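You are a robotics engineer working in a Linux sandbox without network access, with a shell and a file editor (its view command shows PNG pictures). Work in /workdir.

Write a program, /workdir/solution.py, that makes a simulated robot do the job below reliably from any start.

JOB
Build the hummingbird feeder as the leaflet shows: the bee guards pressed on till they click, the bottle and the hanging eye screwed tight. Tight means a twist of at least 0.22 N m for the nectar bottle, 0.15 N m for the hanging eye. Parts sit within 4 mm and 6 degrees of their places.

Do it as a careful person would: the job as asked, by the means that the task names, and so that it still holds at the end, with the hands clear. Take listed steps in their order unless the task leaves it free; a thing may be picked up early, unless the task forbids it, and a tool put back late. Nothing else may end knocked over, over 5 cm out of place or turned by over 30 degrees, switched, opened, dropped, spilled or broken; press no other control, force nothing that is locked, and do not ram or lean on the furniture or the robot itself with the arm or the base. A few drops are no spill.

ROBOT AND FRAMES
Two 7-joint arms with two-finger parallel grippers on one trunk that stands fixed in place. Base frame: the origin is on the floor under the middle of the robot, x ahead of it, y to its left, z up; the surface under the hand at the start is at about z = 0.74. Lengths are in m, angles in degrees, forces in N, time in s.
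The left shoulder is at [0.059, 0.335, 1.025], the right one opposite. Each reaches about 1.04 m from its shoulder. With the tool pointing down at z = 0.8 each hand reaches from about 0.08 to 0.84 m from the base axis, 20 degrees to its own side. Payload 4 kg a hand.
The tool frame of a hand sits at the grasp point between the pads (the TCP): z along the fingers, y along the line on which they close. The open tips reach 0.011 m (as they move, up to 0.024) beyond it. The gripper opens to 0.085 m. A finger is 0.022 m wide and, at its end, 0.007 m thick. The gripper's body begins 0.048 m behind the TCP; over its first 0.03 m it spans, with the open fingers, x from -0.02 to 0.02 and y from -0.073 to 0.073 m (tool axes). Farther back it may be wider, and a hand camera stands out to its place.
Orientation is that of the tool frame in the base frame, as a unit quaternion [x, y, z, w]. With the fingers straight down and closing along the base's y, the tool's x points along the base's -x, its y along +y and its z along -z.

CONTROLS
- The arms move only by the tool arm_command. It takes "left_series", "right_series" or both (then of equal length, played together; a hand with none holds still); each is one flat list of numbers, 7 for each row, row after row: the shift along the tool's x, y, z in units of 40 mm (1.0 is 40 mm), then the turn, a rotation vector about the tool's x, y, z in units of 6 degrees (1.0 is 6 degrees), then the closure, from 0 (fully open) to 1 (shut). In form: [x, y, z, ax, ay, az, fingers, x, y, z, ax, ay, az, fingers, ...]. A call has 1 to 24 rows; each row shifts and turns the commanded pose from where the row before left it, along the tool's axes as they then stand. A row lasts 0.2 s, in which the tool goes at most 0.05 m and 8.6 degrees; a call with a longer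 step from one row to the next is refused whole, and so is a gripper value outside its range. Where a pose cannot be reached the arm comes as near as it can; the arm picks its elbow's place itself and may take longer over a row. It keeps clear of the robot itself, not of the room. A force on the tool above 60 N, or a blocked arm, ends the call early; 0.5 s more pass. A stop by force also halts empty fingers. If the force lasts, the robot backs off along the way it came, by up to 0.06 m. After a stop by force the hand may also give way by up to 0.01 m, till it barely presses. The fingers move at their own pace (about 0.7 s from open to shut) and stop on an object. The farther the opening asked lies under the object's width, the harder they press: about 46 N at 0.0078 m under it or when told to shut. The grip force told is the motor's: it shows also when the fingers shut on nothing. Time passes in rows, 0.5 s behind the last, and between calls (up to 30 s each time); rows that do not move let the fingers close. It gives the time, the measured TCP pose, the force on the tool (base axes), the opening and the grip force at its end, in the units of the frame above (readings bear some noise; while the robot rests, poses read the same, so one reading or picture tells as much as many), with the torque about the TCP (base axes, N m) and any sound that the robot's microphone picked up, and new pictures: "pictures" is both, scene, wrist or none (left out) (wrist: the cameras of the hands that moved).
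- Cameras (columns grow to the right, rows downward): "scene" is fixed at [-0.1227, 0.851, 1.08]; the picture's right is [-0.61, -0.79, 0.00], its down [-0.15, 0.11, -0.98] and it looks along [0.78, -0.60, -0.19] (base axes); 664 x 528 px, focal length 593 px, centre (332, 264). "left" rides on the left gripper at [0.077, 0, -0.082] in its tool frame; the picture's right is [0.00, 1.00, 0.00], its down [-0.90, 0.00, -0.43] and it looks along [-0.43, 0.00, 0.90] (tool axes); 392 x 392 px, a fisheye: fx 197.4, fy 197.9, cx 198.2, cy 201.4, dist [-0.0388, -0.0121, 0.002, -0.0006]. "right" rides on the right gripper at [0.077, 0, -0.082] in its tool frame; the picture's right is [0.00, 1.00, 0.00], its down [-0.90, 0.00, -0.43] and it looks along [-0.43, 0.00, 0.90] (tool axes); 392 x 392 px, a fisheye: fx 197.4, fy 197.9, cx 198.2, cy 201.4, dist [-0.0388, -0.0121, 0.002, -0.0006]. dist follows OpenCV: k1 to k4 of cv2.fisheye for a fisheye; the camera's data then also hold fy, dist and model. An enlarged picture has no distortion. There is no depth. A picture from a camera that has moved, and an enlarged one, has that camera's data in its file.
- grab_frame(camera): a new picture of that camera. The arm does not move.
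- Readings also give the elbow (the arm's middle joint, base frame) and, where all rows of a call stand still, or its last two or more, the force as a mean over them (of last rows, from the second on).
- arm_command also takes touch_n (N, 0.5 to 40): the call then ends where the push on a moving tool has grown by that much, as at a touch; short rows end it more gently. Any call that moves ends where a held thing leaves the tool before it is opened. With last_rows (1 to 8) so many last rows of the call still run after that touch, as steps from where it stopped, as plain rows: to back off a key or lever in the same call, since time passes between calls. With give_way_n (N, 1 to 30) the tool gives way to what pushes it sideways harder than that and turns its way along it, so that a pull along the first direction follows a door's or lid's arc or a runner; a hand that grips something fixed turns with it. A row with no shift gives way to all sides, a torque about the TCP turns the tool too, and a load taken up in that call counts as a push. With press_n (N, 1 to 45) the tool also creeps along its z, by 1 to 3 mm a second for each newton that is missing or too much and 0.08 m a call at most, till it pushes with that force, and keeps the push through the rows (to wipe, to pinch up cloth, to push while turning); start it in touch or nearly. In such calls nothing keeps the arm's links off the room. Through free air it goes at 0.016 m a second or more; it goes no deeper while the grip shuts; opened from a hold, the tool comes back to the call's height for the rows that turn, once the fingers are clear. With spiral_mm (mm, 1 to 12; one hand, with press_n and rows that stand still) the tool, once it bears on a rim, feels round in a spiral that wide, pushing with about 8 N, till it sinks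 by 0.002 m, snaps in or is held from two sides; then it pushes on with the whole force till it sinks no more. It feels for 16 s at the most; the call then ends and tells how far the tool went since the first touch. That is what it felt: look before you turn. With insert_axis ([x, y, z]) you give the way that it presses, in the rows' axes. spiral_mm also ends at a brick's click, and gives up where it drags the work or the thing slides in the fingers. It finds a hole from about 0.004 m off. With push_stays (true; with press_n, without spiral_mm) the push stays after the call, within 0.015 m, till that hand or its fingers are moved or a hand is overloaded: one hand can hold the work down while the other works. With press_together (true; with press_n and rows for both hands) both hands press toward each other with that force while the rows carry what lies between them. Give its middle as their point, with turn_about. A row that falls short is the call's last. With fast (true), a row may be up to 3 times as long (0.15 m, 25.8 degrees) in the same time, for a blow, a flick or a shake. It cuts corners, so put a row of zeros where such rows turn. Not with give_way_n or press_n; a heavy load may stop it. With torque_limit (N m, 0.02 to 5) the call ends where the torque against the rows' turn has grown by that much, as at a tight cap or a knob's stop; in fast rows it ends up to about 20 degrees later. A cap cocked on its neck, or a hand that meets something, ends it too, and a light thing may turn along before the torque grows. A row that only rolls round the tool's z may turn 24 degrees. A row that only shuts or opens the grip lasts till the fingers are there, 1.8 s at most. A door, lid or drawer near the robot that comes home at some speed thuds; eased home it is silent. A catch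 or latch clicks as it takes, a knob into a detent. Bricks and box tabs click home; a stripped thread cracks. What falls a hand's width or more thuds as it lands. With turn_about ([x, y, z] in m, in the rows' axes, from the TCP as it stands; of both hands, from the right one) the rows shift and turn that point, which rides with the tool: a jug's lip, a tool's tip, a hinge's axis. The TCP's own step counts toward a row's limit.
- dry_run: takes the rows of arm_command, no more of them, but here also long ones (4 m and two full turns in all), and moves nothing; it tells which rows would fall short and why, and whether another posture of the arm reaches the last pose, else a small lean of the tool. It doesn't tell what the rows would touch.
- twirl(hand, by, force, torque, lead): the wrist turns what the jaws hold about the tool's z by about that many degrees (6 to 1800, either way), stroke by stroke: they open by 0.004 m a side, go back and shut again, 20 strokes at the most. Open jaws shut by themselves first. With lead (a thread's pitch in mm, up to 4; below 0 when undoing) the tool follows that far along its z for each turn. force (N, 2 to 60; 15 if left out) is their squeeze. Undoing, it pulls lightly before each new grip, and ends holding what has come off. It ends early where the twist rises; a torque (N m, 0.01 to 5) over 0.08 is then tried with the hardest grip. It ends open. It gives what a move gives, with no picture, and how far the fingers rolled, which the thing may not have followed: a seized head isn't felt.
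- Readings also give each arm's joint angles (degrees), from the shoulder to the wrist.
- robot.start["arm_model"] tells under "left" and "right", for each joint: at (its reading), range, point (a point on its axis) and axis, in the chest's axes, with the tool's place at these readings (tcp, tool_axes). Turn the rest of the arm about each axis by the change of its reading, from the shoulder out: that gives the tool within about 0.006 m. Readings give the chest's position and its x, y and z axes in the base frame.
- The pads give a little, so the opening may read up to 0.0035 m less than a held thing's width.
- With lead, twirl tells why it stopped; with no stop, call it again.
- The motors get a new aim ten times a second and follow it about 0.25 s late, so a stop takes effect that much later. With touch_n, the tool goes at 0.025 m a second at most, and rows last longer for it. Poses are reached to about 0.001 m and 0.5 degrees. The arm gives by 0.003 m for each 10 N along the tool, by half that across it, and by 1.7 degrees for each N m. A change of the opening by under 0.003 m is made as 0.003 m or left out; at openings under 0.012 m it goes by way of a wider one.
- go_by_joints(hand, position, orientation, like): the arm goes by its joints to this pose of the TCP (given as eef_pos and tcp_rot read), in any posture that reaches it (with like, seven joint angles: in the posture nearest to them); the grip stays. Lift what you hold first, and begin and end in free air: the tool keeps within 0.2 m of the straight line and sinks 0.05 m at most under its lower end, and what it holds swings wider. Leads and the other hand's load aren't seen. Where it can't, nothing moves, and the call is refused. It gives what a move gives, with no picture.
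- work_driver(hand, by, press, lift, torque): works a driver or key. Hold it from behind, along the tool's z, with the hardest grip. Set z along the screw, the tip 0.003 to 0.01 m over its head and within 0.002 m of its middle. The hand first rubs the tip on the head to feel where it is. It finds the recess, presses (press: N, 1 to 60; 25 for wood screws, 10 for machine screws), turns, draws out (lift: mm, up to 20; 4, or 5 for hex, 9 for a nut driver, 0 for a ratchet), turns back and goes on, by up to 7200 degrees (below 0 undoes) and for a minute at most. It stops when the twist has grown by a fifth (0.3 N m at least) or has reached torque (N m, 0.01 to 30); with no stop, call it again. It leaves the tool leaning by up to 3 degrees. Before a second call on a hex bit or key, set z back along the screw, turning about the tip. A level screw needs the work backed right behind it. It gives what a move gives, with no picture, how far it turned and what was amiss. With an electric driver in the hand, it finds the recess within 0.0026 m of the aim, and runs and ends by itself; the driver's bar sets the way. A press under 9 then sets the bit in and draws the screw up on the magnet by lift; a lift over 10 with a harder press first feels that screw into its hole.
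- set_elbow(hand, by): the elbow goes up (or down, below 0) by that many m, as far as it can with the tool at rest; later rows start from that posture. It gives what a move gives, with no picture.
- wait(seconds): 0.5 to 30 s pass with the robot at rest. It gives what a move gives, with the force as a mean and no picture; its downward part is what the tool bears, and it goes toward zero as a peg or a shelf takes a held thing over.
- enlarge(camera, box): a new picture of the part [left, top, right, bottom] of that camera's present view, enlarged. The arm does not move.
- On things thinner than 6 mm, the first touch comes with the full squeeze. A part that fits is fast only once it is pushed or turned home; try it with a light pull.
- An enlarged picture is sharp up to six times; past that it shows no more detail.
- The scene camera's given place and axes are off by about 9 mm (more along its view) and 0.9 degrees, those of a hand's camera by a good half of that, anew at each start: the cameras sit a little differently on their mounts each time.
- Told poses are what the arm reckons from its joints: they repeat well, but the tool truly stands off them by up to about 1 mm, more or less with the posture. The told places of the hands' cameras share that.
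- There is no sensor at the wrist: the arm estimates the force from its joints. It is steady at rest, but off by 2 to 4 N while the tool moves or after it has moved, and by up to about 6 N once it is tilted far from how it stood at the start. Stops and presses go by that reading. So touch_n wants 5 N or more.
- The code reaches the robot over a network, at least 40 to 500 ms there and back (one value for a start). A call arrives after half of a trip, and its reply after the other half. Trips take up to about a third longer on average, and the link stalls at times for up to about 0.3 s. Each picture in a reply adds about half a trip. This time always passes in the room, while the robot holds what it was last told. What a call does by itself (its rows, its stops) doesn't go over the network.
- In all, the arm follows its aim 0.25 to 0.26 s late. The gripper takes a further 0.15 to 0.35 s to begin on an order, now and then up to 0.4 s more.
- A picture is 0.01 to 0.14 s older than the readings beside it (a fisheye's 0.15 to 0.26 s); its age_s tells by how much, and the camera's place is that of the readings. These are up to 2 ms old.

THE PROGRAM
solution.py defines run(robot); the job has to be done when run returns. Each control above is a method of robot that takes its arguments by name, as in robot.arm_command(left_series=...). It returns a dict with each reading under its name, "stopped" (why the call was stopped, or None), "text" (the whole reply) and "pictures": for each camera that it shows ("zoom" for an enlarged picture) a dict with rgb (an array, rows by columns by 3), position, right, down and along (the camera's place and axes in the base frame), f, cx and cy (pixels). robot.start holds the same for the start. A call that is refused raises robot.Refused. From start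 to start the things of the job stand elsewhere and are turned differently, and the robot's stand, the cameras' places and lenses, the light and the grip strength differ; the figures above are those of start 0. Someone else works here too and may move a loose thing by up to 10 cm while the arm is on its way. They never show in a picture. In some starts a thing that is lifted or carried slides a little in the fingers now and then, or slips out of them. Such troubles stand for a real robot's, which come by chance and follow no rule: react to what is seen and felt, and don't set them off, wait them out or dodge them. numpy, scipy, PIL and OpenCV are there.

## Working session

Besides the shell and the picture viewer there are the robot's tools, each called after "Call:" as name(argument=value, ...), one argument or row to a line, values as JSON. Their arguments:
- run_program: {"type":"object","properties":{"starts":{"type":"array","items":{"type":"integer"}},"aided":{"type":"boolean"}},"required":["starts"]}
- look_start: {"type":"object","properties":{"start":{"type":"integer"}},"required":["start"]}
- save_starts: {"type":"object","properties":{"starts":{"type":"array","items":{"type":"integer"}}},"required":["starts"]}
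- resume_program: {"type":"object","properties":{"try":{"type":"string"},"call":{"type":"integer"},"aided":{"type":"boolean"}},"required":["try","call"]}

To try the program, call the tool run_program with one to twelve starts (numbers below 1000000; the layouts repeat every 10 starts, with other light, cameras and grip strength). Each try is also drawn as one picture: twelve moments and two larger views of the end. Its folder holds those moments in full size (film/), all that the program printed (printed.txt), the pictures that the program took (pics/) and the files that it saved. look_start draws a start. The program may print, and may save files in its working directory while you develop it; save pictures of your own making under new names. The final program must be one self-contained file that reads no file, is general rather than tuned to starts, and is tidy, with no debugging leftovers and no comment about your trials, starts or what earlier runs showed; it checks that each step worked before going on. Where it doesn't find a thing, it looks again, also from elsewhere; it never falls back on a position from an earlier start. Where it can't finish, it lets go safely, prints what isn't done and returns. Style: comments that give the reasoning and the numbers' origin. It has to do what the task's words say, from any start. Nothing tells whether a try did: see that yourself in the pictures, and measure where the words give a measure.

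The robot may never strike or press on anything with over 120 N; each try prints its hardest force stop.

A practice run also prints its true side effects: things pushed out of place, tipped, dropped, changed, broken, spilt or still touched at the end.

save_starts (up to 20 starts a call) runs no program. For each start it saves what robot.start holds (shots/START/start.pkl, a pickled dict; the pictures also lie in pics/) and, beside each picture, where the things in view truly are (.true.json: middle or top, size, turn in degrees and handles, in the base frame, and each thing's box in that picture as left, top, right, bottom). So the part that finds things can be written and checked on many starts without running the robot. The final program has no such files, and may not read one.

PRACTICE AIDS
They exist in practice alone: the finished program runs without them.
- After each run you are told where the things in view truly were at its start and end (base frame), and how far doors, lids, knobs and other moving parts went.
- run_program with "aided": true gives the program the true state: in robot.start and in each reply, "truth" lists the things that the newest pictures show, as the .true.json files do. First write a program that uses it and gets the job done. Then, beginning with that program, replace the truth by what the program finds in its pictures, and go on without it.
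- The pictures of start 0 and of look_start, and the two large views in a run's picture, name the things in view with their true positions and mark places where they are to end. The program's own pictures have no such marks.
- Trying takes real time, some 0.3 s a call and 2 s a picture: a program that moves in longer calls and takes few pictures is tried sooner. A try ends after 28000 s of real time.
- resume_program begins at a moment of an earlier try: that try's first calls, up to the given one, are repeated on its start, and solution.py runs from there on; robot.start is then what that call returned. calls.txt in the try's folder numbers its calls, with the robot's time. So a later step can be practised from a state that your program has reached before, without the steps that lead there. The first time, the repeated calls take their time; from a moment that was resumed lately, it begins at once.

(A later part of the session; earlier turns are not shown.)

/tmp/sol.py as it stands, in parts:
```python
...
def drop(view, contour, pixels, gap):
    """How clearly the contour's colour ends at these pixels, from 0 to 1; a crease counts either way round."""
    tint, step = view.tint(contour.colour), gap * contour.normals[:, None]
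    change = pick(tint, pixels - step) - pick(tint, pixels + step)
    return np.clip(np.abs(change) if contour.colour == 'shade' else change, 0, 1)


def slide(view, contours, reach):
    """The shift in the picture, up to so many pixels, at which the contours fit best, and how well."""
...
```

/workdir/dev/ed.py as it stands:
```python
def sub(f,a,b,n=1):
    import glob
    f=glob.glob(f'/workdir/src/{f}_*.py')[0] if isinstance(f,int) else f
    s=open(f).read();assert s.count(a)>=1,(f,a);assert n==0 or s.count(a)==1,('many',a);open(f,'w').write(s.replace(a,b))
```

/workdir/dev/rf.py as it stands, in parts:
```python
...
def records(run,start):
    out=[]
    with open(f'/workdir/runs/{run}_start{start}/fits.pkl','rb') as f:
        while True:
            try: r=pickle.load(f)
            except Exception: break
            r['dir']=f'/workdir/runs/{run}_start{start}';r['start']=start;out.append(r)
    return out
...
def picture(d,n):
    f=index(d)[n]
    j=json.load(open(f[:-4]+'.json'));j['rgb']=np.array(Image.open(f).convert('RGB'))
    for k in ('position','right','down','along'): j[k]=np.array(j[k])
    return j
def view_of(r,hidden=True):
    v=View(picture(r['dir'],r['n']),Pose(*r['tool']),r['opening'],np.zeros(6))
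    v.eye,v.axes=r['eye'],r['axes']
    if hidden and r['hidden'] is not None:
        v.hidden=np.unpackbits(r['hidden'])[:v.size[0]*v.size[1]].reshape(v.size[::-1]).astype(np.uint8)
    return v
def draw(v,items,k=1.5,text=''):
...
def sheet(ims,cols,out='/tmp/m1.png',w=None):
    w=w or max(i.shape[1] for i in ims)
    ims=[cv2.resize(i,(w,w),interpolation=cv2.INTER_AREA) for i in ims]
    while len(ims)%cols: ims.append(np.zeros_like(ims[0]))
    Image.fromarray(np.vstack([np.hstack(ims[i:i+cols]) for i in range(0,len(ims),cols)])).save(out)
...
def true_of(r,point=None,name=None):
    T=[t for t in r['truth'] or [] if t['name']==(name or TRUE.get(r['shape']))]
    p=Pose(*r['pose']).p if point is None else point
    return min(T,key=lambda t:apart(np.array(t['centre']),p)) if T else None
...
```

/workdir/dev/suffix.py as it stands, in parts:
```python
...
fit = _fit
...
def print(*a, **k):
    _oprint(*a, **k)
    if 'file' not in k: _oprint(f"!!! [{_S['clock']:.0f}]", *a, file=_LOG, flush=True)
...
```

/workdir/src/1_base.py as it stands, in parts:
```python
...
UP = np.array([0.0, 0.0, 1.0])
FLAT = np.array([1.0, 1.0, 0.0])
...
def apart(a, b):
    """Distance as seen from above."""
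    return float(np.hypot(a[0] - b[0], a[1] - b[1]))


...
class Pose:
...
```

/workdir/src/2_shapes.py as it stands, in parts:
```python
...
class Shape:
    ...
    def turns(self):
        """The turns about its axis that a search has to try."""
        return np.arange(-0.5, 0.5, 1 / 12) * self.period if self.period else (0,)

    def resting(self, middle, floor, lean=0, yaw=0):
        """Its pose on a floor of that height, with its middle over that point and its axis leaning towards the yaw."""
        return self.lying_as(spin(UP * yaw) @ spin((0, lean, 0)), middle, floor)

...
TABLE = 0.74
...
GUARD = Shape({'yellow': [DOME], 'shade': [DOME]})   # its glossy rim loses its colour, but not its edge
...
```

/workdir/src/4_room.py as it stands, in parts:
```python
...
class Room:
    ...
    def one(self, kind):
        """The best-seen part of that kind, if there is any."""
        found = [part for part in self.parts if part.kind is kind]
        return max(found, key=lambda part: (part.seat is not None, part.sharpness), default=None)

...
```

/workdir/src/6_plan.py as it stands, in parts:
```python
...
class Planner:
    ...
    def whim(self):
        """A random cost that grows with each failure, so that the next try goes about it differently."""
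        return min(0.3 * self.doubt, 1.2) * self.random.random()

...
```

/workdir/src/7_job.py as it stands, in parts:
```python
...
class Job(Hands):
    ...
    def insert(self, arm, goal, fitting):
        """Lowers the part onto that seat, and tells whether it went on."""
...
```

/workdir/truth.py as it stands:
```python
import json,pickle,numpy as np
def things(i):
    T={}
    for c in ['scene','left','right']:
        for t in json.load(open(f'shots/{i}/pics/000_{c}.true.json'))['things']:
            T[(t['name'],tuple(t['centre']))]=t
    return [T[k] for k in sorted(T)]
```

```bash
cd /workdir; cat dev/t_det.py; cat dev/mk.sh; cat dev/mock.py; cat dev/lg.sh
```

```text
import sys;sys.path[:0]=['/workdir/dev','/workdir']
from vt import *
import truth
M=pickle.load(open('dev/mounts3.pkl','rb'));ims=[]
NAME={'flower':'feeder flower'}
for s in map(int,sys.argv[1:]):
    R=Room();t0=time.process_time();V=[]
    for f in files(f'011_start{s}','sv_'):
        h=load(f)['hand'];V.append(mkview(f,M.get((s,h),np.zeros(6))))
    for v in V: R.chart(v)
    t1=time.process_time()
    for v in sorted(V,key=lambda v:v.lens is not None): R.notice(v)
    T=truth.things(s%10);out=[]
    for p in R.parts:
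        n=NAME.get(p.kind.name,p.kind.name);t=min([t for t in T if t['name']==n],key=lambda t:apart(t['centre'],p.middle));e=apart(t['centre'],p.middle)*1e3
        dy=''
        if p.pose.lean>20: dy='/%.0f,%.0f'%(p.pose.lean,nearest(azimuth(p.pose.axis)-t['yaw']-(180 if n=='nectar bottle' else -90),0))
        elif p.kind.shape.period: dy='/%.0f'%nearest(p.pose.yaw-t['yaw']+18,0,72)
        out.append(f"{n.split()[-1][:3]}{e:.0f}{dy}")
    print(s,len(R.parts),[h for h in('left','right') if (s,h) in M],'%.1f %.1f'%(t1-t0,time.process_time()-t1),' '.join(sorted(out)))
    H=R.relief(0.005,R.parts);im=cv2.applyColorMap(np.clip(np.sqrt((H-TABLE+1e-6)/0.3)*255,0,255).astype(np.uint8),cv2.COLORMAP_JET)[::-1,::-1,::-1].copy();im[R.top[::-1,::-1]==0]//=3;ims.append(im)
sheet(ims,3)
#!/bin/bash
# mk.sh trouble starts...
cd /workdir; export OMP_NUM_THREADS=1 OPENBLAS_NUM_THREADS=1; t=$1; shift
printf '%s\n' "$@" | xargs -P 2 -I{} sh -c "timeout 280 python3 dev/mock.py $t {} > /tmp/mock_{}.txt 2>&1"
for n in "$@"; do cat /tmp/mock_$n.txt | grep -v -E "mounted (flower|perch|gasket|ant)|engaged|left takes (flower|bee|gasket|perch|ant|feeder)|right takes bee guard.*0.792|hand in (gasket|feeder base)$|takes (nectar|hanging).*tilt 0 " | uniq | cut -c1-200; done
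"""Kinematic stand-in for the robot, to shake out bugs offline."""
import sys,glob,time,os,traceback
sys.path[:0]=['/workdir']
import truth
SRC=''.join(open(f).read() for f in sorted(glob.glob('/workdir/src/[1-7]_*.py')))
open(f'/tmp/sol_{os.getpid()}.py','w').write(SRC)
exec(compile(SRC,f'/tmp/sol_{os.getpid()}.py','exec'))
from scipy.spatial import ConvexHull
from PIL import Image
cv2.setNumThreads(1)
COL={'red':(190,35,32),'yellow':(225,165,30),'green':(50,110,70),'white':(215,205,186),'black':(22,22,22),'clear':(165,122,105)}
KN={'feeder flower':FLOWER_KIND,**{k.name:k for k in KINDS}}
EQ={}
def eqs(shape):
    if id(shape) not in EQ:
        sol=shape.pieces
        if shape is RING: sol=hoop([(66.5,0),(72.7,0),(72.7,14),(66.5,14)],40)+sol[1:]
        EQ[id(shape)]=[(np.unique(ConvexHull(s).equations.round(5),axis=0),s.min(0),s.max(0)) for s in sol]
    return EQ[id(shape)]
def depth(t,P):
    Q=t.pose.inverse()(P);out=np.full(len(P),-1.)
    m=np.linalg.norm(Q-t.kind.shape.middle,axis=1)<t.kind.shape.radius+1e-3
    if not m.any(): return out
    for E,lo,hi in eqs(t.kind.shape):
        k=m&np.all((Q>lo)&(Q<hi),axis=1)
        if k.any(): out[k]=np.maximum(out[k],-(Q[k]@E[:,:3].T+E[:,3]).max(1))
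    return out
class T:
    def __init__(s,kind,pose): s.kind,s.pose,s.seat,s.wound,s.click,s.excess=kind,pose,None,0,False,0
    @property
    def middle(s): return s.pose(s.kind.shape.middle)
class H: pass
class Mock:
    class Refused(Exception): pass
    def __init__(s,n,trouble=0):
        s.rng=np.random.default_rng(n);s.n=n;s.things=[];s.clock=0;s.cpu=0;s.npic=0;s.ncall=0;s.trouble=trouble;s.rowtime=0
        for t in truth.things(n%10):
            if t['name'] not in KN: continue
            k=KN[t['name']];c=np.array(t['centre'])
            if any(o.kind is k and apart(o.middle,c)<0.004 for o in s.things): continue
            lean=k.leans[0];yaw=t['yaw']+(180 if k is BOTTLE_KIND else -90 if k is EYE_KIND else -18)
            s.things.append(T(k,k.shape.resting(c,TABLE,lean,yaw)))
        s.base=[t for t in s.things if t.kind is BASE_KIND][0];s.base.seat=Pose(np.zeros(3))
        s.h={}
        for name,y in(('left',0.186),('right',-0.188)):
            h=s.h[name]=H();h.name=name;h.cmd=h.pose=Pose(np.array([0.51,y,1.02]),aim(180));h.w=0.0852;h.f=0;h.held=None;h.F=np.zeros(3);h.T=np.zeros(3)
            h.err=np.r_[s.rng.normal(0,0.004,3),s.rng.normal(0,0.4,3)]
            h.model=Arm.__new__(Arm);h.model.side=1 if name=='left' else -1;h.model.shoulder=np.array([0.059,0.335*h.model.side,1.025]);h.j7=145.
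        s.sounds=[];s.warned=set();s.start=s.reply();s.start['pictures']={n:s.render(n) for n in s.h};s.t0=time.process_time()
    def say(s,*a): print(f'   [{s.clock:.0f}] MOCK',*a)
    def enter(s): d=time.process_time()-s.t0;s.cpu+=d;s.clock+=d+0.25;s.ncall+=1
    def leave(s,r): s.t0=time.process_time();return r
    def reply(s,stopped=None,text=''):
        r={'clock':s.clock,'stopped':stopped,'text':text+(stopped or '')+''.join('\nheard: '+x for x in s.sounds),'pictures':{}};s.sounds=[]
        for n,h in s.h.items():
            r.update({n+'_eef_pos':h.pose.p.round(4).tolist(),n+'_tcp_rot':Rotation.from_matrix(h.pose.R).as_quat().round(3).tolist(),n+'_opening':h.w,n+'_finger_force':h.f,
              n+'_wrist_force':(h.F+s.rng.normal(0,1,3)).tolist(),n+'_torque':(h.T+s.rng.normal(0,0.1,3)).tolist(),n+'_joint angles':[0]*6+[h.j7]})
        return r
    def render(s,name,bx=None):
        h=s.h[name];A=(h.pose.R@np.array([[0,1,0],[-0.9026,0,-0.4305],[-0.4305,0,0.9026]]).T).T
        pic=dict(position=h.pose([0.077,0,-0.082]),right=A[0],down=A[1],along=A[2],f=197.4,fy=197.9,cx=198.2,cy=201.4,dist=np.array([-0.0388,-0.0121,0.002,-0.0006]),model='fisheye',rgb=np.zeros((392,392,3),np.uint8))
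        if bx is not None:
            if min(bx)<0 or max(bx)>392: raise s.Refused(f'box {bx}')
            l,t,r,b=bx;P=(np.array([[l,(t+b)/2],[r,(t+b)/2],[(l+r)/2,t],[(l+r)/2,b]],float)-[198.2,201.4])/[197.4,197.9]
            U=cv2.fisheye.undistortPoints(P[None],np.eye(3),pic['dist'])[0];f=392/max(U[1,0]-U[0,0],U[3,1]-U[2,1])
            pic.update(f=f,cx=196-f*(U[0,0]+U[1,0])/2,cy=196-f*(U[2,1]+U[3,1])/2);[pic.pop(k) for k in('fy','dist','model')]
        v=View(pic,h.pose,h.w,h.err);im=np.full((392,392,3),(105,108,115),np.uint8)
        def fill(P,c):
            if ((P-v.eye)@v.axes[2]).min()<0.004 and v.lens is None: return
            cv2.fillConvexPoly(im,cv2.convexHull(np.clip(v.project(P)*16,-1e5,1e5).astype(np.int32)),[int(x) for x in c],cv2.LINE_8,4)
        for x in np.arange(0.45,1.2,0.075):
            for y in np.arange(-0.6,0.9,0.075): fill(np.array([[x+a,y+b,TABLE] for a in(0,0.076) for b in(0,0.076)]),(170,138,85))
        for y in np.arange(0.1,0.4,0.05):
            for k in range(4): fill(np.array([[0.94+0.03*(k+a),y+b,TABLE+0.065*(k+a)] for a in(0,1.02) for b in(0,0.051)]),(225,218,200))
        items=[]
        for t in s.things:
            if np.linalg.norm(v.project(t.middle)-196)>300+t.kind.shape.radius*v.scale(t.middle): continue
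            for c,sol in t.kind.shape.solids.items():
                for k,q in enumerate(sol):
                    if c=='clear' and k==0 or c=='shade': continue
                    P=t.pose(q);z=P[:,2].max()
                    if t.kind is RING_KIND and t.seat is None and z>0.77 and k==0:
                        items+=[(z,t.pose(w),COL[c]) for w in hoop([(66.5,0),(72.7,0),(72.7,14),(66.5,14)],40)];continue
                    if t.kind is GASKET_KIND and t.seat is not None: z=0.7705
                    items.append((z,P,COL[c]))
            if t.kind is BOTTLE_KIND and t.pose.lean<20: items.append((t.pose.p[2]+0.1151,t.pose(CAP.corners),COL['red']))
            if t.pose.lean<20:
                cr=t.kind.shape.creases
                for k,(x,y,z,r) in enumerate(cr):
                    f=[1.25,0.7,1.2][sum(1 for o in cr[:k] if o[:2]==(x,y))%3] if t.kind is not FLOWER_KIND else 0.6
                    items.append((t.pose.p[2]+z*MM+1e-3+1e-5*(k+1),t.pose(lathe([(r,z)],(x,y),32)),np.clip(np.array(list(COL[t.kind.colour]))*f,0,255)))
        for o in s.h.values():
            for r in hand_boxes(o.w)[:6]+([] if o is h else hand_boxes(o.w)[6:]+WRIST_BOXES): P=o.pose(box(*r));items.append((P[:,2].max(),P,(45,45,45)))
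        for z,P,c in sorted(items,key=lambda e:e[0]): fill(P,c)
        pic['rgb']=np.clip(cv2.GaussianBlur(im,(0,0),0.7)+s.rng.normal(0,2,im.shape),0,255).astype(np.uint8);s.last=pic['rgb'];s.npic+=1;s.clock+=0.12
        return pic
    def grab_frame(s,camera): s.enter();return s.leave({'text':'','stopped':None,'pictures':{camera:s.render(camera)}})
    def enlarge(s,camera,box): s.enter();return s.leave({'text':'','stopped':None,'pictures':{'zoom':s.render(camera,box)}})
    def parse(s,k):
        name='left' if 'left_series' in k else 'right';rows=np.array(k[name+'_series']).reshape(-1,7)
        if not 1<=len(rows)<=24: raise s.Refused('row count')
        return s.h[name],rows
    def ok(s,h,pose,j7):
        w,j5,j6,j=h.model.posture(pose);j=nearest(j*h.model.side,j7)
        return np.linalg.norm(w-h.model.shoulder)<0.733 and abs(j6)<117 and abs(j)<175,j
    def dry_run(s,**k):
        s.enter();h,rows=s.parse(k);p=h.cmd;j=h.j7;text=''
        for r in rows:
            p=p@Pose(r[:3]*0.04,spin(r[3:6]*6));good,j=s.ok(h,p,j)
            if not good: text='would fall short'
        return s.leave({'text':text,'stopped':None,'pictures':{}})
    def go_by_joints(s,hand,position,orientation,like):
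        s.enter();h=s.h[hand];p=Pose(np.array(position),Rotation.from_quat(orientation).as_matrix());good,h.j7=s.ok(h,p,like[6])
        if not good: raise s.Refused('no posture')
        h.cmd=p;s.put(h,p);s.clock+=4;return s.leave(s.reply())
    def put(s,h,p):
        h.pose=p;t=h.held
        if t and t.seat is None: t.pose=p@h.rel
    def setbase(s,p):
        s.base.pose=p
        for t in s.things:
            if t.seat is not None: t.pose=p@t.seat
    def spigot(s,t,pose):
        """(seat, sideways error, height of foot in mm) of the nearest seat."""
        places=[POST_CIRCLE*level(72*k) for k in range(5)] if t.kind.count==5 else [np.zeros(3)]
        q=s.base.pose.inverse()@pose;pl=min(places,key=lambda x:apart(x,q.p))
        return Pose(pl,spin(UP*q.yaw)),apart(pl,q.p)/MM,q.p[2]/MM
    TOL={'perch ring':2.5,'gasket':2.5,'flower':1.2,'bee guard':1.0,'nectar bottle':2.0,'ant moat':1.2,'hanging eye':1.2}
    def floor(s,t):
        f=t.kind.fitting
        if t.kind is GUARD_KIND: return 44.5 if t.click else 45.5
        if t.kind in THREADS: th=THREADS[t.kind];return f.seat+max(0,th.angle+10-t.wound)/360*th.pitch/MM
        return f.seat
    def blocked(s,h,p):
        """How far the pose must be raised, and by what."""
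        P=p(hand_points(round(h.w/MM)));t=h.held;up=max(0,TABLE-P[:,2].min());why='table' if up else None
        skip=[t];loadP=None
        if t and t.seat is None:
            pose=p@h.rel;loadP=pose(t.kind.shape.corners[::3]);seat,off,z=s.spigot(t,pose);f=t.kind.fitting
            if pose.lean<10 and off<8:
                fl=s.floor(t) if off<s.TOL[t.kind.name] or getattr(t,'inside',0) else f.top
                t.inside=z<f.top-1 and fl!=f.top
                if z<fl: return (fl-z)*MM,'seat' if fl!=f.top else f'rim {off:.1f}'
                loadP=None
            elif loadP[:,2].min()<TABLE-3e-4: return TABLE-loadP[:,2].min(),'table'
        for o in s.things:
            if o is not t and np.linalg.norm(o.middle-p.p)<0.36:
                d=depth(o,P).max()
                if d>0.0005 and d>up: up,why=d,'hand in '+o.kind.name
                if loadP is not None:
                    d=depth(o,loadP).max()
                    if d>0.0005 and d>up: up,why=d,'load in '+o.kind.name
        o=s.h['left' if h.name=='right' else 'right']
        if np.linalg.norm(o.pose.p-p.p)<0.45:
            Q=o.pose.inverse()(P)/MM
            for r in hand_boxes(o.w)+WRIST_BOXES:
                r=np.array(r)
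                if np.all((Q>r[:,0])&(Q<r[:,1]),axis=1).any(): up,why=0.001,'other hand'
        if ((P[:,0]-0.94>(P[:,2]-TABLE)*0.46)&(P[:,1]>0.1)&(P[:,1]<0.4)&(P[:,2]<1.0)).any(): up,why=0.001,'leaflet'
        return up,why
    def fingers(s,h,w):
        if w>h.w+1e-4:
            if h.held: s.release(h)
            h.w,h.f=w,0;return
        if h.held or w>h.w-1e-4: return
        z=fingertip(h.w);G=np.stack(np.meshgrid(np.linspace(-0.011,0.011,12),np.arange(-h.w/2,h.w/2,0.0003),z-np.linspace(0,0.03,16)),-1).reshape(-1,3);best=None
        for t in s.things:
            if np.linalg.norm(t.middle-h.pose.p)<t.kind.shape.radius+0.05:
                for zz in range(2):
                    G2=G+UP*(fingertip(h.w if not zz else max(w,np.ptp(y)))-z);y=G2[depth(t,h.pose(G2))>0,1]
                    if not len(y): break
                if len(y) and (best is None or np.ptp(y)>np.ptp(best[1])): best=t,y
        if best is None or np.ptp(best[1])<w: h.w=w;h.f=25*(w==0);return
        t,y=best;h.w=float(np.ptp(y));h.f=35;h.held=t;shift=-h.pose.R[:,1]*(y.max()+y.min())/2*FLAT
        if t.seat is None or t.kind is MOAT_KIND: t.pose=t.pose+shift
        elif not s.other(h).held and t.kind not in(FLOWER_KIND,MOAT_KIND): s.setbase(s.base.pose+shift)
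        if t.kind in(FLOWER_KIND,MOAT_KIND,RING_KIND,GASKET_KIND) or t.kind is GUARD_KIND and not t.click: t.seat=None;t.inside=True
        h.rel=h.pose.inverse()@t.pose;s.say(h.name,'takes',t.kind.name,f'w={h.w/MM:.1f} shift={np.linalg.norm(shift)/MM:.1f}',t.middle.round(3),f'tilt {180-h.pose.lean:.0f} j7 {h.j7:.0f}') if t.wound==0 else 0
    def other(s,h): return s.h['left' if h.name=='right' else 'right']
    def release(s,h):
        t=h.held;h.held=None;h.T=np.zeros(3)
        if t.seat is not None: return
        seat,off,z=s.spigot(t,t.pose)
        if t.pose.lean<10 and (off<s.TOL[t.kind.name] or getattr(t,'inside',0) and off<8) and z<t.kind.fitting.top+3:
            t.seat=seat+UP*s.floor(t)*MM;s.setbase(s.base.pose);s.say('mounted',t.kind.name,f'off {off:.2f} z {z:.1f} yaw {nearest(seat.yaw,0,72):.1f}');return
        fall=t.pose(t.kind.shape.corners)[:,2].min()-TABLE;lean=min(t.kind.leans,key=lambda l:abs(l-t.pose.lean));t.inside=False
        s.say(h.name,'puts',t.kind.name,t.middle.round(3),f'fall {fall/MM:.1f} lean {t.pose.lean:.0f}')
        t.pose=t.kind.shape.resting(t.middle,TABLE,lean,azimuth(t.pose.axis) if lean else t.pose.yaw)
        if any(o is not t and apart(o.middle,t.middle)<0.7*(o.kind.shape.radius+t.kind.shape.radius) for o in s.things) and fall>0.01: s.shove(t,0.16)
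    def drift(s,t):
        if t.kind is EYE_KIND and s.trouble and s.rng.random()<0.6:
            o=[o for o in s.things if o.kind is MOAT_KIND][0];o.seat=o.seat+level(s.rng.uniform(0,360))*0.0042;s.say('DRIFT')
    def shove(s,t,far=0.1):
        for _ in range(200):
            d=level(s.rng.uniform(0,360))*s.rng.uniform(0.04,far);c=t.middle+d
            if 0.5<c[0]<0.9 and all(o is t or (t is s.base and o.seat is not None) or apart(o.middle,c)>o.kind.shape.radius+t.kind.shape.radius+0.005 for o in s.things):
                if t is s.base: s.setbase(t.pose+d)
                else: t.pose=t.pose+d
                s.say('MOVED',t.kind.name,d.round(3));return
    def arm_command(s,touch_n=None,**k):
        s.enter();h,rows=s.parse(k);stopped=None;text='';p0=h.cmd
        for i,r in enumerate(rows):
            if np.linalg.norm(r[:3])*0.04>0.0501 or np.linalg.norm(r[3:6])*6>(24.01 if np.abs(r[3:5]).max()<1e-6 else 8.61) or not 0<=r[6]<=1: raise s.Refused(f'row {r}')
        for i,r in enumerate(rows):
            w=(1-r[6])*0.0855
            if abs(w-getattr(h,'ask',0.0855))>1e-4: h.ask=w;s.fingers(h,w);s.clock+=0.7*(not r[:6].any())
            n=int(np.linalg.norm(r[:3])*0.04/0.001)+1 if touch_n else 1;s.clock+=max(0.2,np.linalg.norm(r[:3])*0.04/0.025*bool(touch_n));a=h.cmd
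            for q in range(1,n+1):
                p=a@Pose(r[:3]*0.04*q/n,spin(r[3:6]*6*q/n));good,j7=s.ok(h,p,h.j7);t=h.held
                if not good: text='out of reach';s.say('OUT OF REACH',h.name,j7);break
                h.j7=j7;h.cmd=p;h.F=np.zeros(3)
                if t and t.seat is not None:
                    o=s.other(h);turn=-turn_of(p.R@h.pose.R.T)[2]
                    if t.kind in THREADS and h.name=='left' and p.lean>172 and np.linalg.norm((p.p-h.pose.p)*FLAT)<0.002:
                        th=THREADS[t.kind];free=min(turn,max(0,th.angle+10-t.wound)) if turn>0 else min(0,turn+t.excess)*bool(o.held);t.wound+=free;rest=turn-free
                        t.seat=Pose(UP*s.floor(t)*MM,spin(-UP*free)@t.seat.R)
                        if o.held: t.excess+=rest;tq=t.excess/(75 if t.kind is BOTTLE_KIND else 25);h.T=UP*tq;o.T=-UP*tq;t.tight=max(getattr(t,'tight',0),tq);s.setbase(s.base.pose)
                        else: s.setbase(s.base.pose.turned(-UP*rest,s.base.pose.p))
                        dz=(t.pose@h.rel.inverse()).p[2]-p.p[2];h.F=UP*dz*1400;h.pose=p+UP*dz
                    elif t.kind is GUARD_KIND and h.name=='left':
                        dz=max(0,(t.pose@h.rel.inverse()).p[2]-p.p[2]);h.F=UP*dz*1400;h.pose=p+UP*dz
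                    else: s.setbase(s.base.pose+(p.p-h.pose.p)*FLAT);h.pose=p
                    continue
                up,why=s.blocked(h,p)
                if why and why.startswith('hand in') and h.w<0.002 and 'guard' in why: up,why=max(0,TABLE+0.0605-(p.p[2]-fingertip(0))),'top'
                if why in('seat','top'):
                    h.F=UP*up*1400;g=t if why=='seat' else min(s.things,key=lambda o:apart(o.middle,p.p)+(o.kind is not GUARD_KIND))
                    if g.kind is GUARD_KIND and not g.click and h.F[2]>s.rng.uniform(22,50 if s.trouble else 30): g.click=True;s.sounds.append('snap')
                if why and (touch_n or why in('seat','top')):
                    s.put(h,p+UP*up)
                    if why=='seat' and (t.kind in THREADS or t.click): t.seat=s.spigot(t,t.pose)[0]+UP*s.floor(t)*MM;s.say('engaged',t.kind.name,f'off {s.spigot(t,t.pose)[1]:.2f}');s.drift(t);s.setbase(s.base.pose)
                    if touch_n:
                        h.cmd=h.pose;h.F=UP*3;stopped="the commanded pose now lies on the row's line"
                        if why not in('seat','table'): s.say('touch',why)
                        break
                else:
                    if why and (why,s.ncall) not in s.warned and up>0.001: s.warned.add((why,s.ncall));s.say('COLLISION',h.name,why,f'{up/MM:.1f}',p.p.round(3),[f.name for f in traceback.extract_stack()[3:-3]])
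                    s.put(h,p)
            if s.trouble and h.held and h.held.seat is None and len(rows)>5 and not touch_n and h.pose.p[2]>0.8 and s.rng.random()<0.004*s.trouble:
                if s.rng.random()<0.5: s.say('SLIP');s.release(h);h.w=h.ask;h.f=0;h.cmd=h.pose;stopped='the held thing left the tool'
                else: s.say('SLIDE');h.rel=h.rel+np.array([s.rng.normal(0,0.002),0,s.rng.uniform(0,0.002)])
            if stopped or text: break
        if text: h.cmd=h.pose
        if s.trouble and len(rows)>7 and not h.held and not s.other(h).held and h.w<0.083 and s.rng.random()<0.08*s.trouble:
            t=min(s.things,key=lambda o:apart(o.middle,h.pose.p))
            if h.pose.p[2]>t.middle[2]+0.045 and (t.seat is None or t is s.base): s.shove(t)
        s.clock+=0.5;return s.leave(s.reply(stopped,text))
if __name__=='__main__':
    for n in map(int,sys.argv[2:]):
        m=Mock(n,float(sys.argv[1]));t0=time.time();print('=== start',n)
        try: run(m)
        except Exception: traceback.print_exc(file=sys.stdout);Image.fromarray(m.last).save('/tmp/last.png')
        print(f'=== {n}: clock {m.clock:.0f} cpu {m.cpu:.0f} calls {m.ncall} pics {m.npic} real {time.time()-t0:.0f}; mounted',sum(t.seat is not None for t in m.things),'clicks',sum(t.click for t in m.things),'tight',[round(t.tight,2) for t in m.things if hasattr(t,'tight')],flush=True)
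    os.remove(f'/tmp/sol_{os.getpid()}.py')
#!/bin/bash
# lg.sh run start from to : log lines between call numbers
awk -v a=$3 -v b=$4 '{ if (match($0,/^#[0-9]+/)) n=substr($0,2,RLENGTH-1)+0; else if (match($0,/fit@[0-9]+/)) n=substr($0,RSTART+4,RLENGTH-4)+0; if (n>=a && n<=b) print }' /workdir/runs/$1_start$2/log.txt | sed -E 's/ q=[-0-9,]+//; s/fit_[a-z]+>//; s/step>//; s/put_on>//; s/screw_on>//; s/fetch>//; s/>travel>go>glide/>GO/; s/ T=[-0-9.]+,[-0-9.]+,/ Tz=/; s/ oT=[-0-9.]+,[-0-9.]+,/ oTz=/' | cut -c1-${5:-200}
```

```bash
cd /workdir/dev; export OMP_NUM_THREADS=1 OPENBLAS_NUM_THREADS=1; python3 - <<'E'
from ed import sub
sub(3,"""            tried.append((*slide(view, contours, reach * scale), pose, contours))
""","""            shift, score = slide(view, contours, reach * scale)
            if len(turns) > 1:   # the true turn may lie between two that are tried, so its far ends get some leeway
                gap = np.radians(turns[1] - turns[0]) / 4 * np.ptp(np.vstack([c.pixels for c in contours]), axis=0).max()
                score += np.concatenate([drop(view, c, c.pixels[:, None] + shift, max(gap, 1.5)) for c in contours]).mean()
            tried.append((shift, score, pose, contours))
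""")
sub(7,"""            pose = Pose(fits[-1].pose.p * FLAT + UP * mark.floor, fits[-1].pose.R)
""","""            # The views have to agree on which petal is which, so all take their turn from the clearest one.
            clearest = max(fits, key=lambda found: found.support).pose
            fits = [fit(found.edges.view, shape, Pose(found.pose.p, clearest.R), 0.003, spread=spread) for found in fits]
            fits = [found for found in fits if found.edges]
            pose = Pose(clearest.p * FLAT + UP * mark.floor, clearest.R)
""")
sub(4,"""    carry: Grip = None    # takes the place of the upright grip for a move across the table
""","""    carry: Grip = None    # takes the place of the upright grip for a move across the table
    fill: float = 0.7     # at least this share of its outline shows its colour
""")
sub(4,"(0, 10, 20, 28)))","(0, 10, 20, 28)), fill=0.25)")
sub(4,"coloured / 0.7","coloured / kind.fill")
sub(6,"""        self.random, self.doubt = np.random.default_rng(0), 0
""","""        self.random, self.doubt = np.random.default_rng(0), 0
        self.detour = 0.4   # the cost of any grasp but the one that the hand hovers over
""")
sub(6,"elsewhere * (0.4 + self.whim())","elsewhere * (self.detour + self.whim())")
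sub(7,"""        for _ in range(4):
            if grasp is None:
                return None
""","""        for self.plan.detour in (0.4, 1.5, 3, 6):   # it must not waver between two grasps that are about as good
            if grasp is None:
                return None
""")
E
python3 - <<'E'
import sys; sys.path.insert(0,'/workdir/dev')
from rf import *
import collections
for run,starts in (('012',range(50,58)),('013',range(58,70))):
  for s in starts:
    R=records(run,s); seen=collections.defaultdict(list)
    for r in R:
        if r['truth'] and r['shape']=='GUARD':
            t=true_of(r)
            if t and t['tilt']>20 and apart(t['centre'],r['pose'][0])<0.02: seen[t['tilt']].append(r['n'])
    if seen: print(run,s,{k:sorted(set(v)) for k,v in seen.items()})
E
```

```text
013 68 {180: [566]}
```

```bash
cd /workdir/dev; export OMP_NUM_THREADS=1 OPENBLAS_NUM_THREADS=1; python3 - <<'E'
import sys; sys.path.insert(0,'/workdir/dev')
from rf import *
import collections
for run,starts in (('012',range(50,58)),('013',range(58,70))):
  for s in starts:
    R=records(run,s); seen=collections.defaultdict(list)
    for r in R:
        for t in r['truth'] or []:
            if t['name'] in('bee guard','feeder flower','ant moat','gasket') and t['tilt']>20: seen[t['name'],t['tilt'],tuple(t['centre'])].append(r['n'])
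    for k,v in seen.items(): print(run,s,k,sorted(set(v))[:8])
E
./lg.sh 013 68 540 600 170 | grep -v '^#' | head -40
```

```text
012 51 ('gasket', 33, (0.637, 0.543, 0.753)) [83, 89, 93]
013 63 ('gasket', 39, (0.687, 0.205, 0.784)) [162, 163, 166, 171, 173, 176, 182, 196]
013 68 ('bee guard', 180, (0.696, -0.189, 0.748)) [483, 495, 507, 520, 532, 545, 566, 570]
   plan r ant moat at 595,-25,750 style=(28, 0, 0) side=40 cost=0.38 -> table 595,-25,740
   fit@545 identify MOAT s=0.86 n=439 c=594.9,-24.3,750.0 lean=0 yaw=0.0 moved=-0.1,-0.7,0.0 TRUE d=-0.1,0.7,0.0 z=0.75 tilt=0 dyaw=-14
   plan r ant moat at 595,-24,750 style=(28, 0, 1) side=45 cost=0.46 -> table 595,-25,740
!!! [769] bee guard: it cannot be brought to the feeder
   PARTS 17 bot(751,-1/90) eye(691,-163/105) moa(595,-23) gua(708,-168) gua(695,-188/90)
=== fit_guard after call 560 at 778 s
   plan r bee guard at 695,-188,748 style=(45, 0, 1) side=93 cost=7.31 -> table 602,-148,748
   fit@566 identify GUARD s=0.72 n=164 c=694.6,-187.6,747.5 lean=0 yaw=0.0 moved=-0.5,0.4,0.0 TRUE d=-1.4,1.4,-0.5 z=0.748 tilt=180 dyaw=-31
   fit@566 identify GUARD s=0.69 n=186 c=694.4,-188.0,747.6 lean=90 yaw=-136.0 moved=12.2,5.3,0.0 TRUE d=-1.6,1.0,-0.4 z=0.748 tilt=180 dyaw=-23
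   fit@566 identify GUARD s=0.72 n=184 c=694.8,-187.7,747.7 lean=155 yaw=-46.3 moved=5.1,-1.9,0.0 TRUE d=-1.2,1.3,-0.3 z=0.748 tilt=180 dyaw=-5
   plan r ant moat at 595,-23,750 style=(28, 0, 0) side=60 cost=1.05 -> table 595,-25,740
   fit@570 identify MOAT s=0.88 n=437 c=594.1,-23.4,750.0 lean=0 yaw=0.0 moved=-0.5,0.1,0.0 TRUE d=0.1,1.6,0.0 z=0.75 tilt=0 dyaw=11
   plan r ant moat at 594,-23,750 style=(28, 0, 0) side=60 cost=0.43 -> table 595,-25,740
   plan r ant moat at 595,-25,750 style=(28, 0, 0) side=20 cost=0.37 -> table 595,-25,740
   fit@582 identify MOAT s=0.87 n=439 c=594.6,-24.3,750.0 lean=0 yaw=0.0 moved=-0.2,-0.5,0.0 TRUE d=0.6,0.7,0.0 z=0.75 tilt=0 dyaw=-22
   plan r ant moat at 595,-24,750 style=(28, 0, 1) side=15 cost=0.53 -> table 595,-25,740
   plan r ant moat at 595,-25,750 style=(28, 0, 0) side=65 cost=1.15 -> table 595,-25,740
   fit@594 identify MOAT s=0.90 n=440 c=594.9,-22.0,750.0 lean=0 yaw=0.0 moved=0.4,-0.6,0.0 TRUE d=-0.1,1.0,0.0 z=0.75 tilt=0 dyaw=-29
   plan r ant moat at 595,-22,750 style=(28, 0, 0) side=60 cost=0.57 -> table 595,-25,740
```

```bash
cd /workdir/dev; export OMP_NUM_THREADS=1 OPENBLAS_NUM_THREADS=1; python3 - <<'E'
import sys; sys.path.insert(0,'/workdir/dev')
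from rf import *
R=records('013',68)
ims=[picture(R[0]['dir'],566)['rgb']]
ups=[r for r in R if r['shape']=='GUARD' and 'identify' in r['chain'] and 'recognise' not in r['chain'] and r['n']!=566]
print([r['n'] for r in ups])
for r in ups[:2]: ims.append(picture(r['dir'],r['n'])['rgb'])
r=[r for r in R if r['n']==566][0]
v=view_of(r)
for lean in (0,180,155):
    g=GUARD.resting(np.array([0.6947,-0.1877,0]),TABLE,lean,-46)
    H=Shape(GUARD.solids,[(0,0,0,4.0)])
    f=fit(v,H,g,0.002); ims.append(draw(v,[(H,f.pose)],text=f'{lean} {f.support:.2f}'))
sheet(ims,3,w=400)
E
```

```text
[324, 367, 391, 413, 436]
```

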